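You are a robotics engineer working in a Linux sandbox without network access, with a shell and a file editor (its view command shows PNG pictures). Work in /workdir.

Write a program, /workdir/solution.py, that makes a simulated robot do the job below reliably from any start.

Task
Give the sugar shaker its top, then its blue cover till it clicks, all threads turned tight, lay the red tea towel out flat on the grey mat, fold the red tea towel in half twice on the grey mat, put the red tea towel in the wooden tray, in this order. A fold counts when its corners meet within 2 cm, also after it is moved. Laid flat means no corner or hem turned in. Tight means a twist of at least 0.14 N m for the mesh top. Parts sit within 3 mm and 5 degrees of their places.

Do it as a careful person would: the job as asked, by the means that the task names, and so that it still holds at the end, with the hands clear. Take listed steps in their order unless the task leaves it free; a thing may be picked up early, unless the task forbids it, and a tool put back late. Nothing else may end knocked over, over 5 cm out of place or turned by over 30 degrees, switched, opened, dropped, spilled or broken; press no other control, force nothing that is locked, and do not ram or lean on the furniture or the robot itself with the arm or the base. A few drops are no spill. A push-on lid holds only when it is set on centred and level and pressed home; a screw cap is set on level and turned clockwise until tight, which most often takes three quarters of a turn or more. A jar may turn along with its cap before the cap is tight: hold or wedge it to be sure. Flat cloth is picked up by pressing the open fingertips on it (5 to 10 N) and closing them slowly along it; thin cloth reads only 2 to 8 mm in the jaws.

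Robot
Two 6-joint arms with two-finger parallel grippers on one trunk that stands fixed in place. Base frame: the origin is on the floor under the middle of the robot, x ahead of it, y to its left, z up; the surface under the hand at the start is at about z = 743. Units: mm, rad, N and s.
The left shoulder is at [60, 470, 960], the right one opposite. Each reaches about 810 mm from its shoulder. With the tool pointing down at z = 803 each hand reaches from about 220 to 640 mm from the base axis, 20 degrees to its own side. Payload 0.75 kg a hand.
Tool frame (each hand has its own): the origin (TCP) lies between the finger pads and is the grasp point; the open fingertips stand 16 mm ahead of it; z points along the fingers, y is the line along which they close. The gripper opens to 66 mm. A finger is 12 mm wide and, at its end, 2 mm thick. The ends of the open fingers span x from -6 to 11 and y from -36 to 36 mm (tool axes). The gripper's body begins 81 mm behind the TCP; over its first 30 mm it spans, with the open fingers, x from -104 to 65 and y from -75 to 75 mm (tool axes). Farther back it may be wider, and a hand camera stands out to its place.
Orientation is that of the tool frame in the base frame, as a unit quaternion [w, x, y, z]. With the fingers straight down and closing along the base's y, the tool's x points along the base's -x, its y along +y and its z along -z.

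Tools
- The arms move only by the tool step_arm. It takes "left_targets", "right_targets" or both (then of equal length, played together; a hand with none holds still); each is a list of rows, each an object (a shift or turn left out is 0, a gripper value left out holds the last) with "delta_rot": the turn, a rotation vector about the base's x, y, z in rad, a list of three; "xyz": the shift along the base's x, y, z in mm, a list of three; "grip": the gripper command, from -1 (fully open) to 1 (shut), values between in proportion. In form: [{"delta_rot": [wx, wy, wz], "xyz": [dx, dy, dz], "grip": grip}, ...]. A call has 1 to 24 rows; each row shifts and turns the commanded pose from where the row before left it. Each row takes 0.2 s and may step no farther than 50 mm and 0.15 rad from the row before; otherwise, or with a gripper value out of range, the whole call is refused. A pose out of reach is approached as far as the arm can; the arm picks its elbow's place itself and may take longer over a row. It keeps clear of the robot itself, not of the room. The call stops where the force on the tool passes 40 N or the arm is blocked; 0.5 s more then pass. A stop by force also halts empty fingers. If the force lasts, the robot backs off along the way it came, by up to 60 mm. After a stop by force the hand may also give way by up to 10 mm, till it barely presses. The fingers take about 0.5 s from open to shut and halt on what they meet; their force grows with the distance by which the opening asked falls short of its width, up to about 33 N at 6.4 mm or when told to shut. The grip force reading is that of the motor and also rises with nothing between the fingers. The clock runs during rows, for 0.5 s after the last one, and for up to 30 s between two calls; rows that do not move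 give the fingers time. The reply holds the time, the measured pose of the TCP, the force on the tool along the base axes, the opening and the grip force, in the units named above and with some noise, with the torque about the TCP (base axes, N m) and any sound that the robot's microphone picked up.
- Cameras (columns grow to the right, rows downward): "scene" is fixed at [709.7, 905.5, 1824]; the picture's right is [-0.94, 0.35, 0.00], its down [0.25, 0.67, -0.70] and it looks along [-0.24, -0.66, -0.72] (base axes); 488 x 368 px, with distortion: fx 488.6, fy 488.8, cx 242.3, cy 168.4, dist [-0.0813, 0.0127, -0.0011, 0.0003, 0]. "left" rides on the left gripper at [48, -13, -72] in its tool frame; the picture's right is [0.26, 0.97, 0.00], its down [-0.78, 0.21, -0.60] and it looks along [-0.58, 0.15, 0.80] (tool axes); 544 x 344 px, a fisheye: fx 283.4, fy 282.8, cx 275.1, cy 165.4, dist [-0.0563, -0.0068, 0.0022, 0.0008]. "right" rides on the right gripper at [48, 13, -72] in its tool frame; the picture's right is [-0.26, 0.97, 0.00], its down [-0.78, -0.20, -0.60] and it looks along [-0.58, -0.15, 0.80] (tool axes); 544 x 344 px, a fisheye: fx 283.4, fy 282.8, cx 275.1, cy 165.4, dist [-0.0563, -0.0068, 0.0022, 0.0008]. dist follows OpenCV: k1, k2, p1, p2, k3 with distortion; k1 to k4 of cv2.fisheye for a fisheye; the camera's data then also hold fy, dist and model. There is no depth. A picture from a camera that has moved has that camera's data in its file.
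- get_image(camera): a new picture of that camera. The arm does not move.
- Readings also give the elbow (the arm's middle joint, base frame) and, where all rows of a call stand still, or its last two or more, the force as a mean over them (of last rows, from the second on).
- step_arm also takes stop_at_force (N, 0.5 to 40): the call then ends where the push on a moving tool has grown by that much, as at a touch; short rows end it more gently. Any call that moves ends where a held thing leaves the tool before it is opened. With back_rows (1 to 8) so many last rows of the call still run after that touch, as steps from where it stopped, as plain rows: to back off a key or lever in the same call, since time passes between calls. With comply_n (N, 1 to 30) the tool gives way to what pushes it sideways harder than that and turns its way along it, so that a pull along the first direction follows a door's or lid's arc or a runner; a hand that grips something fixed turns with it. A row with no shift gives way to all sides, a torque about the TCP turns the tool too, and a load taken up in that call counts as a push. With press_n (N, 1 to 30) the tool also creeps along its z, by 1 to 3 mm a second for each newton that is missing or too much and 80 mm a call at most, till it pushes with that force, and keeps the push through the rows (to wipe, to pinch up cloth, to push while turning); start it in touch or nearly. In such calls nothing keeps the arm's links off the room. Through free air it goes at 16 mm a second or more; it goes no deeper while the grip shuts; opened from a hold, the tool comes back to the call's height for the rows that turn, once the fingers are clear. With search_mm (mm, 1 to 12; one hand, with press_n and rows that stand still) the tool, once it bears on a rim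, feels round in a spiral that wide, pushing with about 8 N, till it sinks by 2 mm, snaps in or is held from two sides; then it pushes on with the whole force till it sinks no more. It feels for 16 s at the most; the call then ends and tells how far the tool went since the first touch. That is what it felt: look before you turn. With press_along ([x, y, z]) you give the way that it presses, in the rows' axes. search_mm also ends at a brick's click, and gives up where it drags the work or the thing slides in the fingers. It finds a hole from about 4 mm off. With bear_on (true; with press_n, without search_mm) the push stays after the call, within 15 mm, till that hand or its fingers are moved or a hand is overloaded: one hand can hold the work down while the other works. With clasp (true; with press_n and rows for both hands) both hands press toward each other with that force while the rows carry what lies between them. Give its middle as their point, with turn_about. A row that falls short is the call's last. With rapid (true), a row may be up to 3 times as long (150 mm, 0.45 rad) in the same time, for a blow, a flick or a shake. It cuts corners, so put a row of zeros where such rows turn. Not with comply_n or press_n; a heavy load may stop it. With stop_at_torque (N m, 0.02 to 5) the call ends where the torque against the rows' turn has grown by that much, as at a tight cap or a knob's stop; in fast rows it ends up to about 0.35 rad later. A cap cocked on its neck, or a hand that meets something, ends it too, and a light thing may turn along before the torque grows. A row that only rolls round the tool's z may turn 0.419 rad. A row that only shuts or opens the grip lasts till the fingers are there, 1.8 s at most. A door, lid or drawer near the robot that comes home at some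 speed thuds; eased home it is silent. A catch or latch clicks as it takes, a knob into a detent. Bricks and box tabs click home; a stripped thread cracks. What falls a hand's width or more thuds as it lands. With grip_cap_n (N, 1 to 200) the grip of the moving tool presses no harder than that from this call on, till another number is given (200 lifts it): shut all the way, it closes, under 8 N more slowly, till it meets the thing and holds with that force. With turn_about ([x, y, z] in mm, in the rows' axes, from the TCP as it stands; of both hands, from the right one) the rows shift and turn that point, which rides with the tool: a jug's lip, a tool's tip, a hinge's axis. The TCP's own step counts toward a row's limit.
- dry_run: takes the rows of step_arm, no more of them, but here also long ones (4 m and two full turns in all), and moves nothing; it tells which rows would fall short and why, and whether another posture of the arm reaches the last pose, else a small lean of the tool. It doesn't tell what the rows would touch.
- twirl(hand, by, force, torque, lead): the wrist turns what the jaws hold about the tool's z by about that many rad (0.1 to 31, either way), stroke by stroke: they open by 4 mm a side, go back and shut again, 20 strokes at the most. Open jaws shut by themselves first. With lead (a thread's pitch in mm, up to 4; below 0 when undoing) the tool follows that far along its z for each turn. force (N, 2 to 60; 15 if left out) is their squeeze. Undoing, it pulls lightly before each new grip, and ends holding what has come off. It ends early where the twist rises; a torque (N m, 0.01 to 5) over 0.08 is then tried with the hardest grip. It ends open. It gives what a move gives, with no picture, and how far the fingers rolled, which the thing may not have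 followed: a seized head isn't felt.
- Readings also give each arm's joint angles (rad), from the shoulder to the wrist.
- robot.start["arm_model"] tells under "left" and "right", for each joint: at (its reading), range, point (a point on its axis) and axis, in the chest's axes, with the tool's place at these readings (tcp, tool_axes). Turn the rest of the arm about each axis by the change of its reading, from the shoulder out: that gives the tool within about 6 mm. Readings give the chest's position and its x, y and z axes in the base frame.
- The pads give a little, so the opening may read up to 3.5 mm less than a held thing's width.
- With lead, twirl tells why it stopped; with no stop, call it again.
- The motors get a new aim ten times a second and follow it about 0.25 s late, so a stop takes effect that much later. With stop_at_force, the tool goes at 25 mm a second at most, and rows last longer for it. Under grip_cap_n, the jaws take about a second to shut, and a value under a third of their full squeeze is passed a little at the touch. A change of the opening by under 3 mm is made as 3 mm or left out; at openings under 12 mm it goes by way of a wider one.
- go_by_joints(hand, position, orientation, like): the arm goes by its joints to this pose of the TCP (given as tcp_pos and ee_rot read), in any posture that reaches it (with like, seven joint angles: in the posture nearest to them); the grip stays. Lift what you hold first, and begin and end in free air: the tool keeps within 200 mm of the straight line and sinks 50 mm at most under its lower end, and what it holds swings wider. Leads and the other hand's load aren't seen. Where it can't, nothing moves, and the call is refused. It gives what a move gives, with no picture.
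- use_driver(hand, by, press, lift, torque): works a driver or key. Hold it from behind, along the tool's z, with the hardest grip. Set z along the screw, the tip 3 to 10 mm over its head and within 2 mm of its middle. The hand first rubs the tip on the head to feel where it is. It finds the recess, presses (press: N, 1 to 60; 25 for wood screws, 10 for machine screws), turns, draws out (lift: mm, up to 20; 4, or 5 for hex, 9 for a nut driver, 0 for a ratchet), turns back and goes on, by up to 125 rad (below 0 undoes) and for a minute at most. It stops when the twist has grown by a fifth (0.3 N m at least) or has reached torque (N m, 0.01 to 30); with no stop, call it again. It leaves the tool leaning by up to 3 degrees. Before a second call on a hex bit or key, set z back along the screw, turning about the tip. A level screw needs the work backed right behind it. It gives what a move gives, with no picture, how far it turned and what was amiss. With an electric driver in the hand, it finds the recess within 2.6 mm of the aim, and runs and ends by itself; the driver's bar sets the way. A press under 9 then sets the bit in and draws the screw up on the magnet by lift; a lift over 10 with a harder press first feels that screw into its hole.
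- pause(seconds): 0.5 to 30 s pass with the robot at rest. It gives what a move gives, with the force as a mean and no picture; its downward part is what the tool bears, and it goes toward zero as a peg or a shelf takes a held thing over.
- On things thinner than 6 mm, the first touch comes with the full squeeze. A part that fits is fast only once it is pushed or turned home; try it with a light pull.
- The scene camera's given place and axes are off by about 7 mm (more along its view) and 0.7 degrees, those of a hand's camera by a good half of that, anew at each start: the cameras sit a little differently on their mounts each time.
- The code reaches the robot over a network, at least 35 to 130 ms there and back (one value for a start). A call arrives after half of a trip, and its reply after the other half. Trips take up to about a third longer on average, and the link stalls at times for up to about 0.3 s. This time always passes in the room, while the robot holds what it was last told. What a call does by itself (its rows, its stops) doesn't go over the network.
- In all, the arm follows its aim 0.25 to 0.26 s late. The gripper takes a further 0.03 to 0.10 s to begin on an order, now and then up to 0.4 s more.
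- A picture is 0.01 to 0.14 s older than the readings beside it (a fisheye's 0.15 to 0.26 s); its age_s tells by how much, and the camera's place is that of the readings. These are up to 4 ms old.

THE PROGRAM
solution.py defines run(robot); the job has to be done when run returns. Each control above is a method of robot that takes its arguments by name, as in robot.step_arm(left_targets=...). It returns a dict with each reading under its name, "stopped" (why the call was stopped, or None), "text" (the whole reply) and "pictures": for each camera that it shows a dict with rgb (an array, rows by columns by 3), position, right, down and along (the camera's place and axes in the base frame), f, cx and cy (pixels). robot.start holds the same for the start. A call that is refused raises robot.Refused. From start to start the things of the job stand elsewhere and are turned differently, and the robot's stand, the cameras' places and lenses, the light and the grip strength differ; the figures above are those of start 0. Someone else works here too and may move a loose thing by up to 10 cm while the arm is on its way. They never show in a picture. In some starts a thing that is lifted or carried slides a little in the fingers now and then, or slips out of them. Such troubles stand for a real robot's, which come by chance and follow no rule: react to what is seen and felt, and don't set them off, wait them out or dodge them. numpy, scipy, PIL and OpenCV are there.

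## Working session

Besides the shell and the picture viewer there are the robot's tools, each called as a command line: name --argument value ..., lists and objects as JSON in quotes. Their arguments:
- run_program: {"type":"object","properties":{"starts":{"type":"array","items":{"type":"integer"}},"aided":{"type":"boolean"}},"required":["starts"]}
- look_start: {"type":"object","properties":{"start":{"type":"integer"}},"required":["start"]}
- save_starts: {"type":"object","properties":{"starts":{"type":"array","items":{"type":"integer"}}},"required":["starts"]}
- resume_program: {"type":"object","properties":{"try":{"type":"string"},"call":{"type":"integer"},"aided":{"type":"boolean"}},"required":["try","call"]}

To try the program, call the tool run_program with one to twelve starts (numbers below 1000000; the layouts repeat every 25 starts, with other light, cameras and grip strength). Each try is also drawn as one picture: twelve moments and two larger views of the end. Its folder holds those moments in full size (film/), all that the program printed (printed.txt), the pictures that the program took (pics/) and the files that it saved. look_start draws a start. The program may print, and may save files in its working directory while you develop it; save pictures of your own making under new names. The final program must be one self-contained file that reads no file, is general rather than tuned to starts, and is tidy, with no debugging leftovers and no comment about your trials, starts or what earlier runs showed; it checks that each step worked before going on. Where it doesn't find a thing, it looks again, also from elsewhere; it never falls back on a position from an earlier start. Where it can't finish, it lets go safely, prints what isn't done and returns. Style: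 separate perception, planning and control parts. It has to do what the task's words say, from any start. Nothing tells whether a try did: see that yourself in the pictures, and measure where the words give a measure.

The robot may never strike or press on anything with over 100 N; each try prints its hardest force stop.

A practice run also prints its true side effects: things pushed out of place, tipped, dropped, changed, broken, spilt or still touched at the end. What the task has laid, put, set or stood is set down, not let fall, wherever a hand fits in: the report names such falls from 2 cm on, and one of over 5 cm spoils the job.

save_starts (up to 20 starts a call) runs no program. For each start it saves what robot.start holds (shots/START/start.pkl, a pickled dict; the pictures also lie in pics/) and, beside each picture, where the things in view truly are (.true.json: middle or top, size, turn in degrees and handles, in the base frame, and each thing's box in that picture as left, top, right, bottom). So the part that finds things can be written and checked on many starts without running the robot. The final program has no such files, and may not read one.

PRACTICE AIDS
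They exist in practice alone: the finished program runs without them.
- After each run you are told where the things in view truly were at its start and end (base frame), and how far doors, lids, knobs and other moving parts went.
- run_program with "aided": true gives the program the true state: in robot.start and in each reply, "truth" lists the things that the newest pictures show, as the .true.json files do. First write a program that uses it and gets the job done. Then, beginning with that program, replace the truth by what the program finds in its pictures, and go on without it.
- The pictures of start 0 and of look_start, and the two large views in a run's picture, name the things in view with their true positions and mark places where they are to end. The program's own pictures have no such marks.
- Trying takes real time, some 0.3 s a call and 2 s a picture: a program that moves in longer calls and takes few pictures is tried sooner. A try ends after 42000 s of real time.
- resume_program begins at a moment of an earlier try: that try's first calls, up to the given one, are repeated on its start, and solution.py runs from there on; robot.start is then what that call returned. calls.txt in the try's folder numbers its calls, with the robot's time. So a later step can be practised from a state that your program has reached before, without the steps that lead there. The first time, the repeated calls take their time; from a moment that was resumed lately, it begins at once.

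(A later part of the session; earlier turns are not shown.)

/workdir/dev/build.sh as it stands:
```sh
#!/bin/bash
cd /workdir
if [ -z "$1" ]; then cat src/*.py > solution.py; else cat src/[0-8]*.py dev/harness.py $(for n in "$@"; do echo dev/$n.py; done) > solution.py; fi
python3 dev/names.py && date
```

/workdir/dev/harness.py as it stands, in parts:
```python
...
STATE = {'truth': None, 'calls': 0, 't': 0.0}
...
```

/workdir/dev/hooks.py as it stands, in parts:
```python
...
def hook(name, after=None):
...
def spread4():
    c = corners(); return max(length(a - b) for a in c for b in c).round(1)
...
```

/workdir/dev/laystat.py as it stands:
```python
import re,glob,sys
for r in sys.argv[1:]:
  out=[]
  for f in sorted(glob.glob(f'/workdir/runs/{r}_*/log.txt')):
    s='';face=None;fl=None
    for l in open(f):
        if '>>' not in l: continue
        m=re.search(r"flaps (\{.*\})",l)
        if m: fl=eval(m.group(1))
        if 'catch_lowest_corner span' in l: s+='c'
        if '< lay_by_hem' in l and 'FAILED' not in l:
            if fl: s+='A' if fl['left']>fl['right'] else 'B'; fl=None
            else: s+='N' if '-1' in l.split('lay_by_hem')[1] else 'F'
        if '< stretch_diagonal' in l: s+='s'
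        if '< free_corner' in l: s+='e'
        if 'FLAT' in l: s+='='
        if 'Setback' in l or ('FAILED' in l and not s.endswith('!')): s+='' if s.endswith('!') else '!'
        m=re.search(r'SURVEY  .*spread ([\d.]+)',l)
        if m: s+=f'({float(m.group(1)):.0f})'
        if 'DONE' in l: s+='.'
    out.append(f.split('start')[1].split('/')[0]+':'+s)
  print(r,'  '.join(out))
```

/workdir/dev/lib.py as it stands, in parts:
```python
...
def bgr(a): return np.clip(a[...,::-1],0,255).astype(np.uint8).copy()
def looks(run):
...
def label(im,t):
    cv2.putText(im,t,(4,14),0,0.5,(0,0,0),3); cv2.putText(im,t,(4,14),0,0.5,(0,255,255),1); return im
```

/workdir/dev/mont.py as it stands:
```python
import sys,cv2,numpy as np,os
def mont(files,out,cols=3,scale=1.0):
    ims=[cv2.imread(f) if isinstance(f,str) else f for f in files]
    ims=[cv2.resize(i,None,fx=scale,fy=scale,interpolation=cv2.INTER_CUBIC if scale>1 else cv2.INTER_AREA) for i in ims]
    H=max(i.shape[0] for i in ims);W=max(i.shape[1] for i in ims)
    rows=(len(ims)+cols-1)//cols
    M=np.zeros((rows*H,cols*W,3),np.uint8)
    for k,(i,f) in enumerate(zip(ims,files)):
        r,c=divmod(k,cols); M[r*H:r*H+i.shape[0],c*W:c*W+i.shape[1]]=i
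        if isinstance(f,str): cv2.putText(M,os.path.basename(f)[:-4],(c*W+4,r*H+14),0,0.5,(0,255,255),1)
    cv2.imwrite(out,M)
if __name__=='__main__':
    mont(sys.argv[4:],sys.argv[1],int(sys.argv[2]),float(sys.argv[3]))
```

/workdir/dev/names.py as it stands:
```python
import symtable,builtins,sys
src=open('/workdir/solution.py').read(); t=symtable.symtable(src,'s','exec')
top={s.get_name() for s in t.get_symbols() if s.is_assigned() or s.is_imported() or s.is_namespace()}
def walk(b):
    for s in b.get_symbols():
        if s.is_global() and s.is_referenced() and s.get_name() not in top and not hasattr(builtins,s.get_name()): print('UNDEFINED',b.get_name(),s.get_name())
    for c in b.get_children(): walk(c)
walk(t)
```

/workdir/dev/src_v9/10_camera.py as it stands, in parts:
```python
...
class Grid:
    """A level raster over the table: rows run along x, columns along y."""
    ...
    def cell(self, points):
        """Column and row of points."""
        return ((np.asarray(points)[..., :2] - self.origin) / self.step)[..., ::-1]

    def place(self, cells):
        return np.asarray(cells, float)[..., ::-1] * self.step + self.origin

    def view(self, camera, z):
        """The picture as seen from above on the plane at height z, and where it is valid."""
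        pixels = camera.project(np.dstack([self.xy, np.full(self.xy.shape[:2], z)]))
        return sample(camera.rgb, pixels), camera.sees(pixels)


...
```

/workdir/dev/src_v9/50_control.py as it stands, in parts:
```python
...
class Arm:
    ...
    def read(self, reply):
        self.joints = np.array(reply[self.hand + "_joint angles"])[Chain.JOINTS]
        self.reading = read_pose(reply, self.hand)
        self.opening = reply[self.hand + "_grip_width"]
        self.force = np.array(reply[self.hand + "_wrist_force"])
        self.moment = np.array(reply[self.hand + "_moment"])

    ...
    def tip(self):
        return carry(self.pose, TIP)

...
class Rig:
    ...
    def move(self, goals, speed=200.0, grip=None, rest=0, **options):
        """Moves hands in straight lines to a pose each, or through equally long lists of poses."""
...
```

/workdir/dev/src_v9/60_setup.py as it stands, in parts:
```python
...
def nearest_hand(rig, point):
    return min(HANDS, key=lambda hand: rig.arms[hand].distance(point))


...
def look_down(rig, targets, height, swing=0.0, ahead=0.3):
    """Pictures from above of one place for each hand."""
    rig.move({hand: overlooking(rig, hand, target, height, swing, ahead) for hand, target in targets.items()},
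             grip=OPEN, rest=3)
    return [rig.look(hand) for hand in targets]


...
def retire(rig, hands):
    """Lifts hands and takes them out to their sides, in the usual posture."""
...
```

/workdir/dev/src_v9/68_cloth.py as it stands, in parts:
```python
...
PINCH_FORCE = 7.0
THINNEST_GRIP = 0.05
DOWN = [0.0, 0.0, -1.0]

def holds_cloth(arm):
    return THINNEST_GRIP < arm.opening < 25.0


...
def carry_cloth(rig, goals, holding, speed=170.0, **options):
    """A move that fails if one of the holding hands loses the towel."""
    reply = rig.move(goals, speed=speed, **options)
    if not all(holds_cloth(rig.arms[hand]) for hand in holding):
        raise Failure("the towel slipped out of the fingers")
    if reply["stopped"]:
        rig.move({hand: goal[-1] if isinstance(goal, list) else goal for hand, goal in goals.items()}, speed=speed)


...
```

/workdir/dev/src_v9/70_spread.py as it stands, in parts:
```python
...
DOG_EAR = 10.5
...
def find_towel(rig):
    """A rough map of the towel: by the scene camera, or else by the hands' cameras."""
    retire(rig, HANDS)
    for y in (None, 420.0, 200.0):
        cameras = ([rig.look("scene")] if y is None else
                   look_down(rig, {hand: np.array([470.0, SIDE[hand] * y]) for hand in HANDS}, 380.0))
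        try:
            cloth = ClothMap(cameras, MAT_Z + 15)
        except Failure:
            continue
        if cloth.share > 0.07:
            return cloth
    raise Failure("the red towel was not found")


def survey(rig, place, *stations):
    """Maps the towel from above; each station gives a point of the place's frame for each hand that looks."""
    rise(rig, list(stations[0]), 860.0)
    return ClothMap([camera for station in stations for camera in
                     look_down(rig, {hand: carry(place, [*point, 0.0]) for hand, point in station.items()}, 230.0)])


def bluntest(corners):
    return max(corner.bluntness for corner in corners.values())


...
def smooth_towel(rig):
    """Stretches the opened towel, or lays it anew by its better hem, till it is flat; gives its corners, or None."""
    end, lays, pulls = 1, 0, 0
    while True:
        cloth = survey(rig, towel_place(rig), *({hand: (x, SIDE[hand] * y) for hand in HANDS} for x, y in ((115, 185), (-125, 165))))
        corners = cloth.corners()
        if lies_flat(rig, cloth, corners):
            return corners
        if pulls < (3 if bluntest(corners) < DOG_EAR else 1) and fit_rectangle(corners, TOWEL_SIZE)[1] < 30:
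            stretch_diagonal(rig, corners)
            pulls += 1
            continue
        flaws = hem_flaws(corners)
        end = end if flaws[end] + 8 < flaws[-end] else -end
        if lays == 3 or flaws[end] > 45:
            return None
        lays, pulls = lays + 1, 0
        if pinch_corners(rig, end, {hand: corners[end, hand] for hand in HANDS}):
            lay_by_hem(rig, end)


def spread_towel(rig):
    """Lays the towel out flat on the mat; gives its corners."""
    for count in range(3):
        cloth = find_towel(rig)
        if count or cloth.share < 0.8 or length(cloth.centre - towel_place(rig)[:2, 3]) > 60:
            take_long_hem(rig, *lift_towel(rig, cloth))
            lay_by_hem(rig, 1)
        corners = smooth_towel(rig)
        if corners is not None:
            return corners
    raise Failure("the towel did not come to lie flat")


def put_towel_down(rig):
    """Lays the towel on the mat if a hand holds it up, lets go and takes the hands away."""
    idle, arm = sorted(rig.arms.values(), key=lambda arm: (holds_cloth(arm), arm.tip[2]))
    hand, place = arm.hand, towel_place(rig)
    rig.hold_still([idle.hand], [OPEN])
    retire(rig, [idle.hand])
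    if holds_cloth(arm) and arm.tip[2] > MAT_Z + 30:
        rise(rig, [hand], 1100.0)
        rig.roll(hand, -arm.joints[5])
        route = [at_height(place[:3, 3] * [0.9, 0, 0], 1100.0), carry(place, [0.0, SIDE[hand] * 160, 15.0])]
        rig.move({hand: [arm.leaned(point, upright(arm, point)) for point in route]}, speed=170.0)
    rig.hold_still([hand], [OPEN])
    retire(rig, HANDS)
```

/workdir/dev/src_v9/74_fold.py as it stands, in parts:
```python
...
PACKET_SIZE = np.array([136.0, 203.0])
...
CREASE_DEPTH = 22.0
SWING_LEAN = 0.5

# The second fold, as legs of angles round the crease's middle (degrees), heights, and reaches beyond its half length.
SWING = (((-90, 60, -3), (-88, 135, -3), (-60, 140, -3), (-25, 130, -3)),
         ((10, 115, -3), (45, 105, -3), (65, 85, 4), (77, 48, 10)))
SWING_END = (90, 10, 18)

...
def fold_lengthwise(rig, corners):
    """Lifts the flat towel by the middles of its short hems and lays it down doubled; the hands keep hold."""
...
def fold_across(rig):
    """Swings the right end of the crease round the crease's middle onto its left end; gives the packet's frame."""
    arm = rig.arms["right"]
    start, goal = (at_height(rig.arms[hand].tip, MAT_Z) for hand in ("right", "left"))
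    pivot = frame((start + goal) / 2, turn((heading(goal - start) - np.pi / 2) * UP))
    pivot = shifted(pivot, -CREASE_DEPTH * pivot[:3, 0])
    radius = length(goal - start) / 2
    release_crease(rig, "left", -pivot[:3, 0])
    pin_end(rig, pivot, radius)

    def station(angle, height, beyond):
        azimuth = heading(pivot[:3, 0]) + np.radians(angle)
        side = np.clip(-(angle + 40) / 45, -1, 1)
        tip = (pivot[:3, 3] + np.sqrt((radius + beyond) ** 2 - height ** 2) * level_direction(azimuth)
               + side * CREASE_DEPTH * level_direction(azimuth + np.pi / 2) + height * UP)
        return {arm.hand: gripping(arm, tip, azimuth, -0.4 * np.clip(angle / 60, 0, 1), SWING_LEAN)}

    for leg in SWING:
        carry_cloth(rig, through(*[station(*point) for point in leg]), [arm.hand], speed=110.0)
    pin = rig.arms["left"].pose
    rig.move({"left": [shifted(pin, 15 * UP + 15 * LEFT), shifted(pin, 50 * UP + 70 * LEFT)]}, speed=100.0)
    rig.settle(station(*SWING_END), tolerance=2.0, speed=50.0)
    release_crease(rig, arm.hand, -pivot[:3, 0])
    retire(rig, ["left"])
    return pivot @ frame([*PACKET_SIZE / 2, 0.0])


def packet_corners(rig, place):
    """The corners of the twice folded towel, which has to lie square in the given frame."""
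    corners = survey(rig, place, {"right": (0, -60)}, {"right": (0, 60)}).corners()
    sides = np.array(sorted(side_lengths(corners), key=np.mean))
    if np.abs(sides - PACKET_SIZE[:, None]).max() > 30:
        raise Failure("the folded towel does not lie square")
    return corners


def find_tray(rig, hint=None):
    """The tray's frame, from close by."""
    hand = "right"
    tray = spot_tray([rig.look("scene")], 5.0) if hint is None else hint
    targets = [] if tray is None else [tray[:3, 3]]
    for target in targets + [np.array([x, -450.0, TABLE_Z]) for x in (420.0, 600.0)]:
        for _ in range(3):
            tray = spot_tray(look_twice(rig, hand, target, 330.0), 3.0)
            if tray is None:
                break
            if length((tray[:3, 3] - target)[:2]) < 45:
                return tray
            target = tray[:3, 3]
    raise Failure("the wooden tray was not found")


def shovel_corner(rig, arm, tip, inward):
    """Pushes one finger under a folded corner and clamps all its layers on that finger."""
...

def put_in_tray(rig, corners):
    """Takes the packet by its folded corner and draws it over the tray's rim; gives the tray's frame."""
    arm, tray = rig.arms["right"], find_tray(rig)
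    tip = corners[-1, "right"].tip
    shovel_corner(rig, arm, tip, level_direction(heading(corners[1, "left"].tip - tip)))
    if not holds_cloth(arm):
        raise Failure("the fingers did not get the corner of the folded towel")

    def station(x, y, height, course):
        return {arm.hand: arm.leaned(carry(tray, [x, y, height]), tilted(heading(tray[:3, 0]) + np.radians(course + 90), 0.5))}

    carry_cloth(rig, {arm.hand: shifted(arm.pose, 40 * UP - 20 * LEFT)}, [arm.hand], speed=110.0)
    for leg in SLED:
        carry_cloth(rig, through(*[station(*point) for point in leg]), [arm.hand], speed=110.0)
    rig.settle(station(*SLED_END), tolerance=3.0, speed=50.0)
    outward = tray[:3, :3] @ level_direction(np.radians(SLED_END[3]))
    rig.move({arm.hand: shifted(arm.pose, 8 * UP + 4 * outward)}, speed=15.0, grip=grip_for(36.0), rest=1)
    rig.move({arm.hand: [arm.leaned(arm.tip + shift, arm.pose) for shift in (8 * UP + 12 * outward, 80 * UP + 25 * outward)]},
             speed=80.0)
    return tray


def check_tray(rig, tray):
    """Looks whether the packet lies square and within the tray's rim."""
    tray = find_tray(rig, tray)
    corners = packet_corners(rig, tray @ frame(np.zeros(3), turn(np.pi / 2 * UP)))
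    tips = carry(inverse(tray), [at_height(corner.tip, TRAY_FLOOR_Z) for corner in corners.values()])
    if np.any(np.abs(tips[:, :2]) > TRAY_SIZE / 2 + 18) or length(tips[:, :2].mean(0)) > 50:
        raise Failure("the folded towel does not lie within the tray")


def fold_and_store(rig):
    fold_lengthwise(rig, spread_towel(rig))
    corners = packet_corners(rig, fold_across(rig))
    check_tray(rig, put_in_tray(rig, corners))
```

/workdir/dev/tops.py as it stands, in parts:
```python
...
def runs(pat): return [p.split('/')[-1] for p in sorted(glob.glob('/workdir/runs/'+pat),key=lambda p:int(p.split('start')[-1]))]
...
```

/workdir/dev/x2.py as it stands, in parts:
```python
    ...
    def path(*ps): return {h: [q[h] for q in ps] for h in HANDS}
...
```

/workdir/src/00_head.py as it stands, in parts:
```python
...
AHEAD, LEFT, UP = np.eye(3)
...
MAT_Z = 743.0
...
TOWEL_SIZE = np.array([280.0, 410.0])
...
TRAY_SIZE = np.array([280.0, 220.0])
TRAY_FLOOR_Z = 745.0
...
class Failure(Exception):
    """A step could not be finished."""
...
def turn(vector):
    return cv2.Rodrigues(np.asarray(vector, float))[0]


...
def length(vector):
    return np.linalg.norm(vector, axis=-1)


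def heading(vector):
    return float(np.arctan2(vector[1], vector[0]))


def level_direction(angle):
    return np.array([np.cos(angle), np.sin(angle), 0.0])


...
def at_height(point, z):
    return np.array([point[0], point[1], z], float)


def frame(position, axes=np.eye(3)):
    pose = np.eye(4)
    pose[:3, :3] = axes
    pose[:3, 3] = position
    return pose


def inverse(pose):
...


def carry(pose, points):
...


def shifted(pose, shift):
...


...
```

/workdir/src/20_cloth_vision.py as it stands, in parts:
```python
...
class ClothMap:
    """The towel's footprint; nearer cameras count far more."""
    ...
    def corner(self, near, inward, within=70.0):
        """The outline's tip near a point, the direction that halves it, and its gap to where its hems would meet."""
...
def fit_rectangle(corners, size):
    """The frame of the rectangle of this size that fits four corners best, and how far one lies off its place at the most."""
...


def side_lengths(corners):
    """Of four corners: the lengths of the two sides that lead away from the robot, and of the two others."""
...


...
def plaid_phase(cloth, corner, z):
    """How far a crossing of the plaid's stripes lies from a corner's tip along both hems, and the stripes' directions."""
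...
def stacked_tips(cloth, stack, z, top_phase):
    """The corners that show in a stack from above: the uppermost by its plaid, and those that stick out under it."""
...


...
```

```bash
cd /workdir && cp -r src dev/src_v10 && python3 - <<'EOF'
import sys; sys.path.insert(0,'dev'); from ed import sub
f='src/74_fold.py'
sub(f,'''         ((10, 115, -3), (45, 105, -3), (65, 85, 4), (77, 48, 10)))
SWING_END = (90, 10, 18)''','''         ((10, 105, -3), (45, 72, 2), (65, 55, 6), (77, 45, 8), (87, 32, 8)))
SWING_END = (87.5, 10, 15)''')
sub(f,'''[shifted(pin, 15 * UP + 15 * LEFT), shifted(pin, 50 * UP + 70 * LEFT)]}''','''[shifted(pin, up * UP + left * LEFT) for up, left in ((5, 0), (15, 15), (50, 70))]}''')
sub(f,'''SWING_LEAN = 0.5
''','''SWING_LEAN = 0.5
WIDEST_STACK = 24.0
''')
s=open(f).read()
a=s.index('def packet_corners'); b=s.index('def find_tray')
s=s[:a]+'''def inspect_packet(rig, place, phase):
    """The twice folded towel's corners, from the folded one to the stack of the free ones at the frame's far left."""
    corners = sorted(survey(rig, place, {"right": (0, 60)}, {"right": (0, -60)}).corners().values(),
                     key=lambda corner: corner.tip @ place[:2, :2] @ PACKET_SIZE)
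    tips, stack = np.array([corner.tip for corner in corners]), corners[-1]
    if np.any(np.abs(np.sort(length(tips[:3] - stack.tip)) - [*PACKET_SIZE, length(PACKET_SIZE)]) > [30, 30, 55]):
        raise Failure("the folded towel does not lie square")
    z = place[2, 3] + 7
    cloth = ClothMap(look_down(rig, {nearest_hand(rig, stack.tip): stack.tip + 28 * stack.inward}, 170.0, 0.0, 0.1), z)
    free = stacked_tips(cloth, cloth.corner(stack.tip, stack.inward), z + 2, phase)
    if length(free[:, None] - free).max() > WIDEST_STACK:
        raise Failure("the folded towel's corners do not meet")
    retire(rig, ["left"])
    return tips


'''+s[b:]
open(f,'w').write(s)
sub(f,'''def put_in_tray(rig, corners):''','''def put_in_tray(rig, tips):''')
sub(f,'''    tip = corners[-1, "right"].tip
    shovel_corner(rig, arm, tip, level_direction(heading(corners[1, "left"].tip - tip)))''','''    shovel_corner(rig, arm, tips[0], level_direction(heading(tips[-1] - tips[0])))''')
sub(f,'''def check_tray(rig, tray):''','''def check_tray(rig, tray, phase):''')
sub(f,'''    corners = packet_corners(rig, tray @ frame(np.zeros(3), turn(np.pi / 2 * UP)))
    tips = carry(inverse(tray), [at_height(corner.tip, TRAY_FLOOR_Z) for corner in corners.values()])
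    if np.any(np.abs(tips[:, :2]) > TRAY_SIZE / 2 + 18) or length(tips[:, :2].mean(0)) > 50:''','''    tips = (inspect_packet(rig, tray @ frame(np.zeros(3), turn(np.pi / 2 * UP)), phase) - tray[:2, 3]) @ tray[:2, :2]
    if np.any(np.abs(tips) > TRAY_SIZE / 2 + 18) or length(tips.mean(0)) > 50:''')
sub(f,'''    fold_lengthwise(rig, spread_towel(rig))
    corners = packet_corners(rig, fold_across(rig))
    check_tray(rig, put_in_tray(rig, corners))''','''    cloth = spread_towel(rig)
    corners = cloth.corners()
    phase = plaid_phase(cloth, corners[-1, "right"], MAT_Z + 2)[0]
    fold_lengthwise(rig, corners)
    tips = inspect_packet(rig, fold_across(rig), phase)
    check_tray(rig, put_in_tray(rig, tips), phase)''')
f='src/70_spread.py'
sub(f,'''till it is flat; gives its corners, or None."""''','''till it is flat; gives its map, or None."""''')
sub(f,'''            return corners
        if pulls < (3 if bluntest(corners) < DOG_EAR else 1) and fit_rectangle(corners, TOWEL_SIZE)[1] < 30:''','''            return cloth
        turned_in = bluntest(corners) >= DOG_EAR or side_lengths(corners)[1].min() < TOWEL_SIZE[1] - 22
        if pulls < (1 if turned_in else 3) and fit_rectangle(corners, TOWEL_SIZE)[1] < 30:''')
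sub(f,'''"""Lays the towel out flat on the mat; gives its corners."""''','''"""Lays the towel out flat on the mat; gives its map."""''')
sub(f,'''        corners = smooth_towel(rig)
        if corners is not None:
            return corners''','''        cloth = smooth_towel(rig)
        if cloth is not None:
            return cloth''')
sub(f,'''key=lambda arm: (holds_cloth(arm), arm.tip[2]))''','''key=lambda arm: (holds_cloth(arm), arm.opening < THICKEST_GRIP, arm.tip[2]))''')
sub(f,'''    if holds_cloth(arm) and arm.tip[2] > MAT_Z + 30:''','''    if arm.opening < THICKEST_GRIP and arm.tip[2] > MAT_Z + 30:''')
f='src/68_cloth.py'
sub(f,'''THINNEST_GRIP = 0.05
''','''THINNEST_GRIP, THICKEST_GRIP = 0.05, 25.0
''')
sub(f,'''arm.opening < 25.0''','''arm.opening < THICKEST_GRIP''')
sub(f,'''    reply = rig.move(goals, speed=speed, **options)
    if not all(holds_cloth(rig.arms[hand]) for hand in holding):
        raise Failure("the towel slipped out of the fingers")
    if reply["stopped"]:
        rig.move(''','''    if rig.move(goals, speed=speed, **options)["stopped"]:
        if not all(holds_cloth(rig.arms[hand]) for hand in holding):
            raise Failure("the towel slipped out of the fingers")
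        rig.move(''')
EOF
grep -h "STOP:" runs/06[0-4]_*/log.txt runs/05*/log.txt | sed 's/.*STOP://' | sed 's/[0-9.]\+/N/g' | sort | uniq -c | sort -rn | head -20
grep -B2 "slipped out" runs/06[0-4]_*/log.txt runs/05*/log.txt | grep "step_arm" | cut -c1-330 | head -20
```

```text
     13 stopped in row N (right hand): the torque grew by the amount asked; the commanded pose is now the measured one
     11 stopped in row N (right hand): the held thing left the tool; the commanded pose is now the measured one
     10 stopped in row N (left hand): the held thing left the tool; the commanded pose is now the measured one
      1 stopped in row N (right hand): the force on the tool passed its limit at N N (the readings are from after the stop); the commanded pose is now the measured one
runs/060_start103/log.txt-[200 269s]    . step_arm  [2] 2.1s r p[324.3, -1.4, 849.4] F[0.5, 0.7, -5.4] M[0.1, -0.15, 0.0] w55.9 g1.7 
runs/060_start103/log.txt-[201 272s]    . step_arm  [21] 6.6s r p[522.7, -176.8, 870.2] F[9.2, 4.5, 6.3] M[-0.17, 0.1, 0.06] w0.0 g24.2 stopped in row 10 (right hand): the held thing left the tool; the commanded pose is now the measured one STOP:stopped in row 10 (right hand): the held thing left the tool; the commanded pose is 
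runs/060_start104/log.txt-[491 760s]    . step_arm  [13, 13] 14.5s l p[390.4, 168.7, 1119.3] F[-6.6, 4.0, -5.3] M[-0.13, -0.07, 0.01] w0.6 g32.8 r p[391.6, -158.7, 1121.0] F[-4.1, -3.1, -5.3] M[0.1, -0.09, -0.01] w1.6 g33.0 
runs/060_start106/log.txt-[247 364s]    . step_arm  [24] 22.9s r p[392.4, -39.2, 1254.6] F[-7.5, -4.8, -6.4] M[0.01, -0.07, -0.06] w0.0 g25.2 
runs/060_start106/log.txt-[248 366s]    . step_arm  [5] 5.5s r p[394.4, -12.5, 1297.1] F[1.6, 1.2, 2.9] M[-0.15, -0.02, 0.12] w0.0 g25.3 
runs/060_start114/log.txt-[211 274s]    . step_arm  [2] 1.5s r p[317.9, 9.1, 850.5] F[-0.6, -0.9, -5.5] M[0.16, -0.07, 0.02] w54.7 g32.7 
runs/060_start114/log.txt-[212 276s]    . step_arm  [21] 4.3s r p[457.9, -120.0, 862.6] F[-0.5, -1.2, -0.8] M[0.07, -0.08, -0.02] w0.0 g25.5 stopped in row 7 (right hand): the held thing left the tool; the commanded pose is now the measured one STOP:stopped in row 7 (right hand): the held thing left the tool; the commanded pose 
runs/061_start133/log.txt-[60 86s]    . step_arm  [13, 13] 24.3s l p[389.5, 122.1, 1118.0] F[-7.7, 5.6, -6.7] M[-0.13, -0.08, 0.06] w2.3 g33.1 r p[390.9, -119.9, 1116.8] F[-6.8, -6.3, -5.1] M[0.1, -0.04, 0.0] w0.8 g33.4 
runs/064_start156/log.txt-[70 109s]    . step_arm  [12, 12] 7.4s l p[368.4, 243.4, 875.3] F[6.1, 0.1, -4.0] M[-0.12, 0.0, -0.05] w65.6 g0.1 r p[375.8, -4.9, 1310.3] F[-2.1, -10.0, -7.4] M[0.04, -0.08, 0.15] w0.0 g31.0 
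runs/057_start13/log.txt-[103 161s]    . step_arm  [14, 14] 14.5s l p[434.4, 98.8, 1062.1] F[0.4, 0.6, -4.0] M[-0.09, -0.14, 0.03] w0.6 g24.9 r p[439.1, -234.8, 1071.0] F[-8.7, -4.2, -4.1] M[0.0, -0.12, 0.05] w2.1 g24.3 
runs/057_start17/log.txt-[83 141s]    . step_arm  [24, 24] 26.3s l p[399.1, 165.7, 1095.1] F[0.7, 0.1, -4.3] M[-0.14, -0.14, 0.03] w1.7 g32.9 r p[389.3, -174.3, 1139.9] F[-6.5, -3.8, -5.4] M[0.17, -0.1, -0.07] w0.0 g33.2 
runs/057_start17/log.txt-[84 142s]    . step_arm  [3, 3] 5.1s l p[395.3, 177.7, 1115.2] F[-0.5, 0.6, -4.5] M[-0.19, -0.14, -0.02] w1.7 g32.9 r p[389.7, -187.7, 1120.3] F[-5.3, -4.9, -5.2] M[0.16, -0.12, -0.09] w0.0 g33.5 
```

```bash
cd /workdir && cat >> dev/hooks2.py <<'EOF'
hook('stacked_tips', lambda r, *a: f"GAP {length(r[:, None] - r).max():.0f} true {spread4() if STATE['truth'] else ''}")
EOF
python3 - <<'EOF'
import sys; sys.path.insert(0,'dev'); from ed import sub
sub('dev/laystat.py',"""        if 'DONE' in l""","""        m=re.search(r'GAP (\\d+)',l)
        if m: s+=f'~{m.group(1)}'
        if 'DONE' in l""")
EOF
dev/build.sh hooks hooks2 full
```

```text
UNDEFINED run experiment
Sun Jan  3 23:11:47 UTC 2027
```

run_program --starts '[103,114,163,165,166,167,168,169,170,171,172,173]' --aided true

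```text
start 103: the program ran to its end; ended at 588 s after 397 calls; force stops 0; side effects: none; picture: runs/065_start103/film.png
truly, at the start (base frame, mm): shaker can middle [628.0, -389.0, 781.0], turned -90.0 degrees; mesh top middle [660.0, -480.0, 750.0], turned -121.0 degrees; blue cover middle [703.0, 241.0, 746.0], turned -70.0 degrees; red tea towel middle [428.0, 341.0, 762.0], its own corners [[390.0, 315.0, 742.0], [424.0, 227.0, 741.0], [496.0, 242.0, 770.0], [512.0, 443.0, 741.0]], 26% lying open; grey mat top [443.0, -60.0, 743.0], turned -90.0 degrees; linen tray top [422.0, -446.0, 745.0], turned -89.0 degrees; wooden tray middle [422.0, -446.0, 752.0], turned -89.0 degrees; tea towel middle [68.0, 948.0, 913.0], its own corners [[-46.0, 781.0, 911.0], [-41.0, 783.0, 913.0], [-42.0, 790.0, 914.0], [-42.0, 794.0, 916.0]], 26% lying open
truly, at the end (base frame, mm): shaker can middle [632.0, -390.0, 781.0], turned -117.0 degrees; mesh top middle [632.0, -390.0, 822.0], turned 30.0 degrees; blue cover middle [632.0, -390.0, 832.0], turned -109.0 degrees; red tea towel middle [433.0, -444.0, 750.0], its own corners [[363.0, -358.0, 751.0], [349.0, -359.0, 751.0], [335.0, -380.0, 746.0], [345.0, -362.0, 746.0]], 27% lying open; grey mat top [443.0, -60.0, 743.0], turned -90.0 degrees; linen tray top [423.0, -447.0, 745.0], turned -89.0 degrees; wooden tray middle [423.0, -447.0, 752.0], turned -89.0 degrees

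start 114: the program ran to its end; ended at 1001 s after 668 calls; force stops 0; side effects: red towel is still touched; picture: runs/065_start114/film.png
truly, at the start (base frame, mm): shaker can middle [638.0, -397.0, 781.0], turned -61.0 degrees; mesh top middle [623.0, -489.0, 750.0], turned -87.0 degrees; blue cover middle [679.0, 137.0, 746.0], turned -98.0 degrees; red tea towel middle [428.0, 341.0, 762.0], its own corners [[390.0, 315.0, 742.0], [424.0, 227.0, 741.0], [496.0, 242.0, 770.0], [512.0, 443.0, 741.0]], 26% lying open; grey mat top [443.0, -60.0, 743.0], turned -90.0 degrees; linen tray top [405.0, -459.0, 745.0], turned -96.0 degrees; tea towel middle [68.0, 948.0, 913.0], its own corners [[-46.0, 781.0, 911.0], [-41.0, 783.0, 913.0], [-42.0, 790.0, 914.0], [-42.0, 794.0, 916.0]], 26% lying open; wooden tray middle [405.0, -459.0, 752.0], turned -96.0 degrees
truly, at the end (base frame, mm): shaker can middle [637.0, -397.0, 781.0], turned -71.0 degrees; mesh top middle [637.0, -397.0, 822.0], turned 62.0 degrees; blue cover middle [637.0, -397.0, 831.0], turned -132.0 degrees; red tea towel middle [429.0, -37.0, 746.0], its own corners [[276.0, -234.0, 744.0], [558.0, -213.0, 744.0], [569.0, 154.0, 744.0], [336.0, 166.0, 764.0]], 90% lying open; grey mat top [443.0, -60.0, 743.0], turned -90.0 degrees; linen tray top [405.0, -459.0, 745.0], turned -96.0 degrees; wooden tray middle [405.0, -459.0, 752.0], turned -96.0 degrees
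EXC KeyboardInterrupt('time')

start 163: the program ran to its end; ended at 660 s after 438 calls; force stops 0; side effects: none; picture: runs/065_start163/film.png
truly, at the start (base frame, mm): shaker can middle [654.0, -431.0, 781.0], turned -89.0 degrees; mesh top middle [773.0, -417.0, 750.0], turned -102.0 degrees; blue cover middle [660.0, 257.0, 746.0], turned -61.0 degrees; red tea towel middle [478.0, 291.0, 762.0], its own corners [[440.0, 266.0, 742.0], [474.0, 178.0, 741.0], [546.0, 192.0, 770.0], [562.0, 393.0, 741.0]], 26% lying open; grey mat top [493.0, -110.0, 743.0], turned -90.0 degrees; linen tray top [463.0, -532.0, 745.0], turned -91.0 degrees; tea towel middle [118.0, 898.0, 913.0], its own corners [[4.0, 731.0, 911.0], [9.0, 733.0, 913.0], [8.0, 740.0, 914.0], [8.0, 744.0, 916.0]], 26% lying open; wooden tray middle [463.0, -532.0, 752.0], turned -91.0 degrees
truly, at the end (base frame, mm): shaker can middle [652.0, -434.0, 781.0], turned -84.0 degrees; mesh top middle [652.0, -434.0, 822.0], turned -8.0 degrees; blue cover middle [652.0, -434.0, 832.0], turned -94.0 degrees; red tea towel middle [477.0, -525.0, 750.0], its own corners [[406.0, -441.0, 756.0], [396.0, -440.0, 752.0], [391.0, -445.0, 748.0], [388.0, -445.0, 746.0]], 26% lying open; grey mat top [493.0, -110.0, 743.0], turned -90.0 degrees; linen tray top [463.0, -532.0, 745.0], turned -91.0 degrees; wooden tray middle [463.0, -532.0, 752.0], turned -91.0 degrees; tea towel middle [118.0, 898.0, 913.0], its own corners [[4.0, 731.0, 911.0], [9.0, 733.0, 913.0], [8.0, 740.0, 914.0], [8.0, 744.0, 916.0]], 26% lying open

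start 165: the program ran to its end; ended at 600 s after 404 calls; force stops 0; side effects: none; picture: runs/065_start165/film.png
truly, at the start (base frame, mm): shaker can middle [699.0, -345.0, 781.0], turned -62.0 degrees; mesh top middle [674.0, -456.0, 750.0], turned -102.0 degrees; blue cover middle [594.0, 268.0, 746.0], turned -63.0 degrees; red tea towel middle [428.0, 341.0, 762.0], its own corners [[390.0, 315.0, 742.0], [424.0, 227.0, 741.0], [496.0, 242.0, 770.0], [512.0, 443.0, 741.0]], 26% lying open; grey mat top [443.0, -60.0, 743.0], turned -90.0 degrees; linen tray top [419.0, -444.0, 745.0], turned -93.0 degrees; wooden tray middle [419.0, -444.0, 752.0], turned -93.0 degrees
truly, at the end (base frame, mm): shaker can middle [699.0, -346.0, 781.0], turned -73.0 degrees; mesh top middle [699.0, -346.0, 822.0], turned 20.0 degrees; blue cover middle [699.0, -346.0, 832.0], turned -138.0 degrees; red tea towel middle [410.0, -454.0, 750.0], its own corners [[307.0, -396.0, 752.0], [313.0, -394.0, 756.0], [306.0, -392.0, 746.0], [307.0, -394.0, 750.0]], 26% lying open; grey mat top [443.0, -60.0, 743.0], turned -90.0 degrees; linen tray top [419.0, -444.0, 745.0], turned -93.0 degrees; wooden tray middle [419.0, -444.0, 752.0], turned -93.0 degrees

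start 166: the program ran to its end; ended at 918 s after 594 calls; force stops 0; side effects: none; picture: runs/065_start166/film.png
truly, at the start (base frame, mm): shaker can middle [717.0, -352.0, 781.0], turned -85.0 degrees; mesh top middle [639.0, -351.0, 750.0], turned -95.0 degrees; blue cover middle [575.0, 277.0, 746.0], turned -89.0 degrees; red tea towel middle [428.0, 341.0, 762.0], its own corners [[390.0, 315.0, 742.0], [424.0, 227.0, 741.0], [496.0, 242.0, 770.0], [512.0, 443.0, 741.0]], 26% lying open; grey mat top [443.0, -60.0, 743.0], turned -90.0 degrees; linen tray top [414.0, -444.0, 745.0], turned -85.0 degrees; wooden tray middle [414.0, -444.0, 752.0], turned -85.0 degrees
truly, at the end (base frame, mm): shaker can middle [721.0, -353.0, 781.0], turned -107.0 degrees; mesh top middle [721.0, -353.0, 822.0], turned 46.0 degrees; blue cover middle [721.0, -353.0, 831.0], turned -166.0 degrees; red tea towel middle [432.0, -436.0, 749.0], its own corners [[349.0, -362.0, 750.0], [355.0, -358.0, 752.0], [338.0, -351.0, 747.0], [338.0, -352.0, 748.0]], 27% lying open; grey mat top [443.0, -60.0, 743.0], turned -90.0 degrees; linen tray top [418.0, -446.0, 745.0], turned -85.0 degrees; wooden tray middle [418.0, -446.0, 752.0], turned -85.0 degrees; tea towel middle [68.0, 948.0, 913.0], its own corners [[-46.0, 781.0, 911.0], [-41.0, 783.0, 913.0], [-42.0, 790.0, 914.0], [-42.0, 794.0, 916.0]], 26% lying open

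start 167: the program ran to its end; ended at 735 s after 470 calls; force stops 0; side effects: none; picture: runs/065_start167/film.png
truly, at the start (base frame, mm): shaker can middle [686.0, -259.0, 781.0], turned -70.0 degrees; mesh top middle [601.0, -469.0, 750.0], turned -103.0 degrees; blue cover middle [678.0, 161.0, 746.0], turned -104.0 degrees; red tea towel middle [428.0, 341.0, 762.0], its own corners [[390.0, 315.0, 742.0], [424.0, 227.0, 741.0], [496.0, 242.0, 770.0], [512.0, 443.0, 741.0]], 26% lying open; grey mat top [443.0, -60.0, 743.0], turned -90.0 degrees; linen tray top [408.0, -430.0, 745.0], turned -90.0 degrees; tea towel middle [68.0, 948.0, 913.0], its own corners [[-46.0, 781.0, 911.0], [-41.0, 783.0, 913.0], [-42.0, 790.0, 914.0], [-42.0, 794.0, 916.0]], 26% lying open; wooden tray middle [408.0, -430.0, 752.0], turned -90.0 degrees
truly, at the end (base frame, mm): shaker can middle [686.0, -260.0, 781.0], turned -82.0 degrees; mesh top middle [686.0, -260.0, 822.0], turned 63.0 degrees; blue cover middle [686.0, -260.0, 832.0], turned -128.0 degrees; red tea towel middle [422.0, -431.0, 750.0], its own corners [[347.0, -348.0, 755.0], [357.0, -348.0, 750.0], [336.0, -351.0, 748.0], [336.0, -351.0, 746.0]], 26% lying open; grey mat top [443.0, -60.0, 743.0], turned -90.0 degrees; linen tray top [408.0, -430.0, 745.0], turned -90.0 degrees; wooden tray middle [408.0, -430.0, 752.0], turned -90.0 degrees

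start 168: the program ran to its end; ended at 863 s after 552 calls; force stops 0; side effects: none; picture: runs/065_start168/film.png
truly, at the start (base frame, mm): shaker can middle [714.0, -275.0, 781.0], turned -123.0 degrees; mesh top middle [622.0, -385.0, 750.0], turned -88.0 degrees; blue cover middle [656.0, 218.0, 746.0], turned -59.0 degrees; red tea towel middle [428.0, 341.0, 762.0], its own corners [[390.0, 315.0, 742.0], [424.0, 227.0, 741.0], [496.0, 242.0, 770.0], [512.0, 443.0, 741.0]], 26% lying open; grey mat top [443.0, -60.0, 743.0], turned -90.0 degrees; linen tray top [409.0, -445.0, 745.0], turned -93.0 degrees; tea towel middle [68.0, 948.0, 913.0], its own corners [[-46.0, 781.0, 911.0], [-41.0, 783.0, 913.0], [-42.0, 790.0, 914.0], [-42.0, 794.0, 916.0]], 26% lying open; wooden tray middle [409.0, -445.0, 752.0], turned -93.0 degrees
truly, at the end (base frame, mm): shaker can middle [714.0, -275.0, 781.0], turned -120.0 degrees; mesh top middle [714.0, -275.0, 822.0], turned 60.0 degrees; blue cover middle [714.0, -275.0, 832.0], turned -86.0 degrees; red tea towel middle [427.0, -442.0, 749.0], its own corners [[348.0, -363.0, 753.0], [342.0, -362.0, 752.0], [339.0, -363.0, 748.0], [337.0, -358.0, 746.0]], 26% lying open; grey mat top [443.0, -60.0, 743.0], turned -90.0 degrees; linen tray top [409.0, -445.0, 745.0], turned -93.0 degrees; wooden tray middle [409.0, -445.0, 752.0], turned -93.0 degrees; tea towel middle [68.0, 948.0, 913.0], its own corners [[-46.0, 781.0, 911.0], [-41.0, 783.0, 913.0], [-42.0, 790.0, 914.0], [-42.0, 794.0, 916.0]], 26% lying open

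start 169: the program ran to its end; ended at 624 s after 399 calls; force stops 0; side effects: none; picture: runs/065_start169/film.png
truly, at the start (base frame, mm): shaker can middle [636.0, -298.0, 781.0], turned -121.0 degrees; mesh top middle [736.0, -350.0, 750.0], turned -62.0 degrees; blue cover middle [707.0, 240.0, 746.0], turned -79.0 degrees; red tea towel middle [428.0, 441.0, 762.0], its own corners [[390.0, 415.0, 742.0], [424.0, 327.0, 741.0], [496.0, 342.0, 770.0], [512.0, 543.0, 741.0]], 26% lying open; grey mat top [443.0, 40.0, 743.0], turned -90.0 degrees; linen tray top [423.0, -376.0, 745.0], turned -89.0 degrees; wooden tray middle [423.0, -376.0, 752.0], turned -89.0 degrees
truly, at the end (base frame, mm): shaker can middle [633.0, -300.0, 781.0], turned -145.0 degrees; mesh top middle [633.0, -300.0, 822.0], turned 47.0 degrees; blue cover middle [633.0, -300.0, 832.0], turned -109.0 degrees; red tea towel middle [423.0, -378.0, 749.0], its own corners [[322.0, -314.0, 752.0], [322.0, -314.0, 754.0], [324.0, -314.0, 746.0], [324.0, -315.0, 748.0]], 27% lying open; grey mat top [443.0, 40.0, 743.0], turned -90.0 degrees; linen tray top [425.0, -377.0, 745.0], turned -89.0 degrees; wooden tray middle [425.0, -377.0, 752.0], turned -89.0 degrees

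start 170: the program ran to its end; ended at 620 s after 401 calls; force stops 0; side effects: none; picture: runs/065_start170/film.png
truly, at the start (base frame, mm): shaker can middle [713.0, -286.0, 781.0], turned -63.0 degrees; mesh top middle [676.0, -445.0, 750.0], turned -63.0 degrees; blue cover middle [566.0, 233.0, 746.0], turned -100.0 degrees; red tea towel middle [428.0, 341.0, 762.0], its own corners [[390.0, 315.0, 742.0], [424.0, 227.0, 741.0], [496.0, 242.0, 770.0], [512.0, 443.0, 741.0]], 26% lying open; grey mat top [443.0, -60.0, 743.0], turned -90.0 degrees; linen tray top [418.0, -440.0, 745.0], turned -91.0 degrees; tea towel middle [68.0, 948.0, 913.0], its own corners [[-46.0, 781.0, 911.0], [-41.0, 783.0, 913.0], [-42.0, 790.0, 914.0], [-42.0, 794.0, 916.0]], 26% lying open; wooden tray middle [418.0, -440.0, 752.0], turned -91.0 degrees
truly, at the end (base frame, mm): shaker can middle [718.0, -284.0, 781.0], turned -86.0 degrees; mesh top middle [718.0, -284.0, 822.0], turned 95.0 degrees; blue cover middle [718.0, -284.0, 832.0], turned -170.0 degrees; red tea towel middle [426.0, -442.0, 748.0], its own corners [[336.0, -366.0, 749.0], [340.0, -363.0, 752.0], [333.0, -367.0, 746.0], [333.0, -368.0, 748.0]], 26% lying open; grey mat top [443.0, -60.0, 743.0], turned -90.0 degrees; linen tray top [419.0, -440.0, 745.0], turned -91.0 degrees; wooden tray middle [419.0, -440.0, 752.0], turned -91.0 degrees; tea towel middle [68.0, 948.0, 913.0], its own corners [[-46.0, 781.0, 911.0], [-41.0, 783.0, 913.0], [-42.0, 790.0, 914.0], [-42.0, 794.0, 916.0]], 26% lying open

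start 171: the program ran to its end; ended at 657 s after 429 calls; force stops 0; side effects: none; picture: runs/065_start171/film.png
truly, at the start (base frame, mm): shaker can middle [643.0, -390.0, 781.0], turned -58.0 degrees; mesh top middle [677.0, -487.0, 750.0], turned -103.0 degrees; blue cover middle [694.0, 235.0, 746.0], turned -61.0 degrees; red tea towel middle [428.0, 341.0, 762.0], its own corners [[390.0, 315.0, 742.0], [424.0, 227.0, 741.0], [496.0, 242.0, 770.0], [512.0, 443.0, 741.0]], 26% lying open; grey mat top [443.0, -60.0, 743.0], turned -90.0 degrees; linen tray top [408.0, -450.0, 745.0], turned -99.0 degrees; tea towel middle [68.0, 948.0, 913.0], its own corners [[-46.0, 781.0, 911.0], [-41.0, 783.0, 913.0], [-42.0, 790.0, 914.0], [-42.0, 794.0, 916.0]], 26% lying open; wooden tray middle [408.0, -450.0, 752.0], turned -99.0 degrees
truly, at the end (base frame, mm): shaker can middle [644.0, -391.0, 781.0], turned -88.0 degrees; mesh top middle [644.0, -391.0, 822.0], turned 61.0 degrees; blue cover middle [644.0, -391.0, 832.0], turned -100.0 degrees; red tea towel middle [430.0, -450.0, 751.0], its own corners [[367.0, -363.0, 749.0], [375.0, -363.0, 752.0], [353.0, -347.0, 746.0], [355.0, -348.0, 748.0]], 27% lying open; grey mat top [443.0, -60.0, 743.0], turned -90.0 degrees; linen tray top [408.0, -450.0, 745.0], turned -99.0 degrees; wooden tray middle [408.0, -450.0, 752.0], turned -99.0 degrees

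start 172: the program ran to its end; ended at 1002 s after 610 calls; force stops 0; side effects: red towel is still touched; picture: runs/065_start172/film.png
truly, at the start (base frame, mm): shaker can middle [729.0, -315.0, 781.0], turned -100.0 degrees; mesh top middle [608.0, -394.0, 750.0], turned -77.0 degrees; blue cover middle [680.0, 227.0, 746.0], turned -100.0 degrees; red tea towel middle [428.0, 341.0, 762.0], its own corners [[390.0, 316.0, 742.0], [424.0, 228.0, 741.0], [496.0, 242.0, 770.0], [512.0, 443.0, 741.0]], 26% lying open; grey mat top [443.0, -60.0, 743.0], turned -90.0 degrees; linen tray top [410.0, -454.0, 745.0], turned -86.0 degrees; wooden tray middle [410.0, -454.0, 752.0], turned -86.0 degrees
truly, at the end (base frame, mm): shaker can middle [733.0, -311.0, 781.0], turned -119.0 degrees; mesh top middle [733.0, -311.0, 822.0], turned 114.0 degrees; blue cover middle [733.0, -311.0, 831.0], turned -134.0 degrees; red tea towel middle [399.0, -6.0, 1202.0], its own corners [[387.0, 43.0, 1050.0], [434.0, -6.0, 1146.0], [431.0, -31.0, 1153.0], [392.0, -54.0, 1064.0]], 13% lying open; grey mat top [443.0, -60.0, 743.0], turned -90.0 degrees; wooden tray middle [412.0, -455.0, 752.0], turned -86.0 degrees
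EXC KeyboardInterrupt('time')

start 173: the program ran to its end; ended at 591 s after 406 calls; force stops 0; side effects: none; picture: runs/065_start173/film.png
truly, at the start (base frame, mm): shaker can middle [667.0, -305.0, 781.0], turned -79.0 degrees; mesh top middle [659.0, -408.0, 750.0], turned -77.0 degrees; blue cover middle [691.0, 242.0, 746.0], turned -72.0 degrees; red tea towel middle [428.0, 441.0, 762.0], its own corners [[390.0, 415.0, 742.0], [424.0, 327.0, 741.0], [496.0, 342.0, 770.0], [512.0, 543.0, 741.0]], 26% lying open; grey mat top [443.0, 40.0, 743.0], turned -90.0 degrees; linen tray top [419.0, -369.0, 745.0], turned -87.0 degrees; tea towel middle [68.0, 1048.0, 913.0], its own corners [[-46.0, 881.0, 911.0], [-41.0, 883.0, 913.0], [-42.0, 890.0, 914.0], [-42.0, 894.0, 916.0]], 26% lying open
truly, at the end (base frame, mm): shaker can middle [669.0, -303.0, 781.0], turned -113.0 degrees; mesh top middle [669.0, -303.0, 822.0], turned 66.0 degrees; blue cover middle [669.0, -303.0, 831.0], turned -147.0 degrees; red tea towel middle [416.0, -380.0, 750.0], its own corners [[320.0, -323.0, 750.0], [320.0, -323.0, 751.0], [306.0, -320.0, 746.0], [306.0, -320.0, 748.0]], 26% lying open; grey mat top [443.0, 40.0, 743.0], turned -90.0 degrees; linen tray top [419.0, -369.0, 745.0], turned -87.0 degrees; wooden tray middle [419.0, -369.0, 752.0], turned -87.0 degrees
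```

```bash
cd /workdir && python3 dev/laystat.py 065; python3 dev/offstat.py 065; grep -h "Setback" runs/065_*/log.txt | sed 's/.*Setback//' | sort | uniq -c; cat dev/offstat.py; cat dev/lib.py | head -60
```

```text
065 103:!ccAs=(34)~5(36)~21.  114:!ccBsNNccBNFNscc  163:!ccA=(32)~22(21)~18.  165:ccBFs=(11)~14(12)~10.  166:ccBNsssFsFccA=(14)~16(19)~18.  167:!cccAs=(25)~13(22)~15.  168:!ccB(494)(494)ccBss=(10)~3(14)~7.  169:ccBFs=(12)~4(8)~2.  170:ccBs=(13)~10(10)~14.  171:!ccB=(18)~18(28)~8.  172:ccA=(18)~20(24)~33!ccA(443)N(385)c!  173:ccBs=(11)~10(15)~11.
065_start103   [2 3 1 0]    0    3 |   18   -8,   27   -9,   32  -11 |   10   18,   14   21,   28   22, [3. 1. 3. 4.] [1. 1. 6. 6.]
065_start163   [3 2 1 0]   -8    6 |   19    1,   30   -4,   31   -5 |    3    0,    8    5,   18    4, [1. 1. 1. 7.] [ 1.  3.  7. 11.]
065_start165   [2 3 0 1]    1    5 |   -1    1,   -1    3,    6   -5 |    1   -2,    1   -4,    7   -2, [ 1.  5.  6. 10.] [ 1.  5.  7. 11.]
065_start166   [2 3 0 1]    5    2 |    1   -1,   -2   -2,    7  -12 |    0   -1,   11  -11,   17   -7, [1. 2. 4. 5.] [2. 3. 5. 7.]
065_start167   [3 2 1 0]    0    1 |    4    0,   12  -21,   13   -5 |    0    0,   21    3,   11    3, [1. 2. 2. 5.] [ 1.  3.  5. 10.]
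065_start168   [3 2 1 0]    3    2 |   -2   -1,    4   -3,    6   -3 |    2   -5,    5   -4,   11   -5, [1. 3. 7. 9.] [1. 3. 7. 8.]
065_start169   [2 3 0 1]   -3    5 |    2    0,    7    6,    9    4 |    0   -1,   -2    0,   -2    0, [1. 3. 6. 7.] [1. 3. 7. 9.]
065_start170   [2 3 0 1]   -3    7 |    1    1,    5    1,   11   -3 |    0   -1,    3    1,    7    4, [1. 3. 4. 7.] [1. 3. 4. 7.]
065_start171   [2 3 0 1]    0    4 |    2   -3,    0   -7,    5  -17 |    2   -1,   14  -16,   22  -16, [2. 2. 5. 6.] [1. 3. 4. 7.]
065_start172   [3 2 1 0]    0    4 |    5    3,   11  -14,   11  -11 |   -1    2,   12   -1,   20   -2, [1. 3. 5. 9.] [ 1.  3.  8. 13.]
065_start173   [2 3 1 0]    1    1 |    3    4,    7   -6,    6    2 |    0    0,   14   -3,   14   -3, [1. 3. 6. 5.] [1. 3. 6. 5.]
[ 0.  4.  2.  0.  7. -4.  9. -5.  0. -1. 11. -1. 14. -2.]
      1 : the blue cover slipped out of the fingers
      1 : the folded towel's corners do not meet
      1 : the hanging towel's lowest corner was missed
      1 : the mesh top did not screw tight
      2 : the mesh top is not where it was
      4 : the shaker can is not where it was
      1 : the shaker can slipped out of the fingers
import re,glob,sys,numpy as np
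np.set_printoptions(precision=0,suppress=True,linewidth=200)
rows=[]
for f in sorted(sum([glob.glob(f'/workdir/runs/{r}_*/log.txt') for r in sys.argv[1:]],[])):
    st=None
    for l in open(f):
        if '>>' not in l: continue
        m=re.search(r'TRUE (\[\[.*?\]\])',l)
        if not m: continue
        c=np.array(eval(m.group(1)),float)
        if 'pin_end' in l:
            left=np.argsort(-c[:,1])[:2]; right=np.argsort(-c[:,1])[2:]
            left=left[np.argsort(c[left,2])]; right=right[np.argsort(-c[right,2])]
            order=np.r_[left,right]; st=[c[order]]
        elif st is not None and 'SURVEY' in l and 'miss' not in l:
            st.append(c[order])
            if len(st)==3:
                p,a,b=st
                r=np.r_[(a[0]-p[0])[:2],(a[1:]-a[0])[:,:2].ravel(),(b[1:]-b[0])[:,:2].ravel()]
                rows.append(r); print(f"{f.split('/')[-2]:14s}",order,' '.join(f'{x:4.0f}'+(' |' if i in(1,7) else ',' if i%2 else '') for i,x in enumerate(r)), a[:,2]-743, b[:,2]-745); st=None
print(np.median(rows,0))
import glob,os
_src=''.join(open(f).read() for f in sorted(glob.glob('/workdir/src/[0-8]*.py')))
exec(compile(_src,'lib','exec'))
import pickle,json,time,sys
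from mont import mont
np.set_printoptions(precision=2,suppress=True,linewidth=200)
def bgr(a): return np.clip(a[...,::-1],0,255).astype(np.uint8).copy()
def looks(run):
    L=pickle.load(open(f'/workdir/runs/{run}/looks.pkl','rb'))
    for l in L:
        c=Camera.__new__(Camera); c.__dict__.update(l['cam'])
        if c.rgb.ndim<3: c.rgb=cv2.imdecode(c.rgb,1)[...,::-1]; c.clear=cv2.imdecode(c.clear,0)
        c.rgb=c.rgb.astype(np.float32); c.clear=c.clear.astype(np.float32); l['cam']=c
        l['T']={t['name']:t for t in l['truth'] or []}
        if 'red tea towel' in l['T'] and 'grey mat' in l['T']:
            m=l['T']['grey mat']; true=frame(m['top'],turn(np.radians(m['yaw']+90)*UP)); l['to_cal']=mat_frame(l['mat'])@inverse(true)
            l['corners']=carry(l['to_cal'],np.array(l['T']['red tea towel']['own_corners']))
    return L
def label(im,t):
    cv2.putText(im,t,(4,14),0,0.5,(0,0,0),3); cv2.putText(im,t,(4,14),0,0.5,(0,255,255),1); return im
```

```bash
cd /workdir/dev && cat > v42.py <<'EOF'
from lib import *
from tops import runs
ims=[]
for run in sum([runs(p) for p in sys.argv[1:]],[]):
    L=looks(run)
    for i,l in enumerate(L):
        if l['tag']!='inspect_packet': continue
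        c=l['corners']; z=751; m=np.median(c,0)
        G=Grid((m[0]-110,m[0]+110,m[1]-130,m[1]+40),0.7); im=bgr(G.view(l['cam'],z)[0]*1.15)
        for j,u in enumerate(G.cell(c)): cv2.circle(im,tuple(u.round().astype(int)),2,(0,255,0),-1)
        ims.append(label(im,f"{run[-3:]} {length(c[:,None]-c).max():.0f}"))
mont(ims,'/workdir/view/a.png',6,1.0)
EOF
python3 v42.py '065*'
```

```text
(no output)
```

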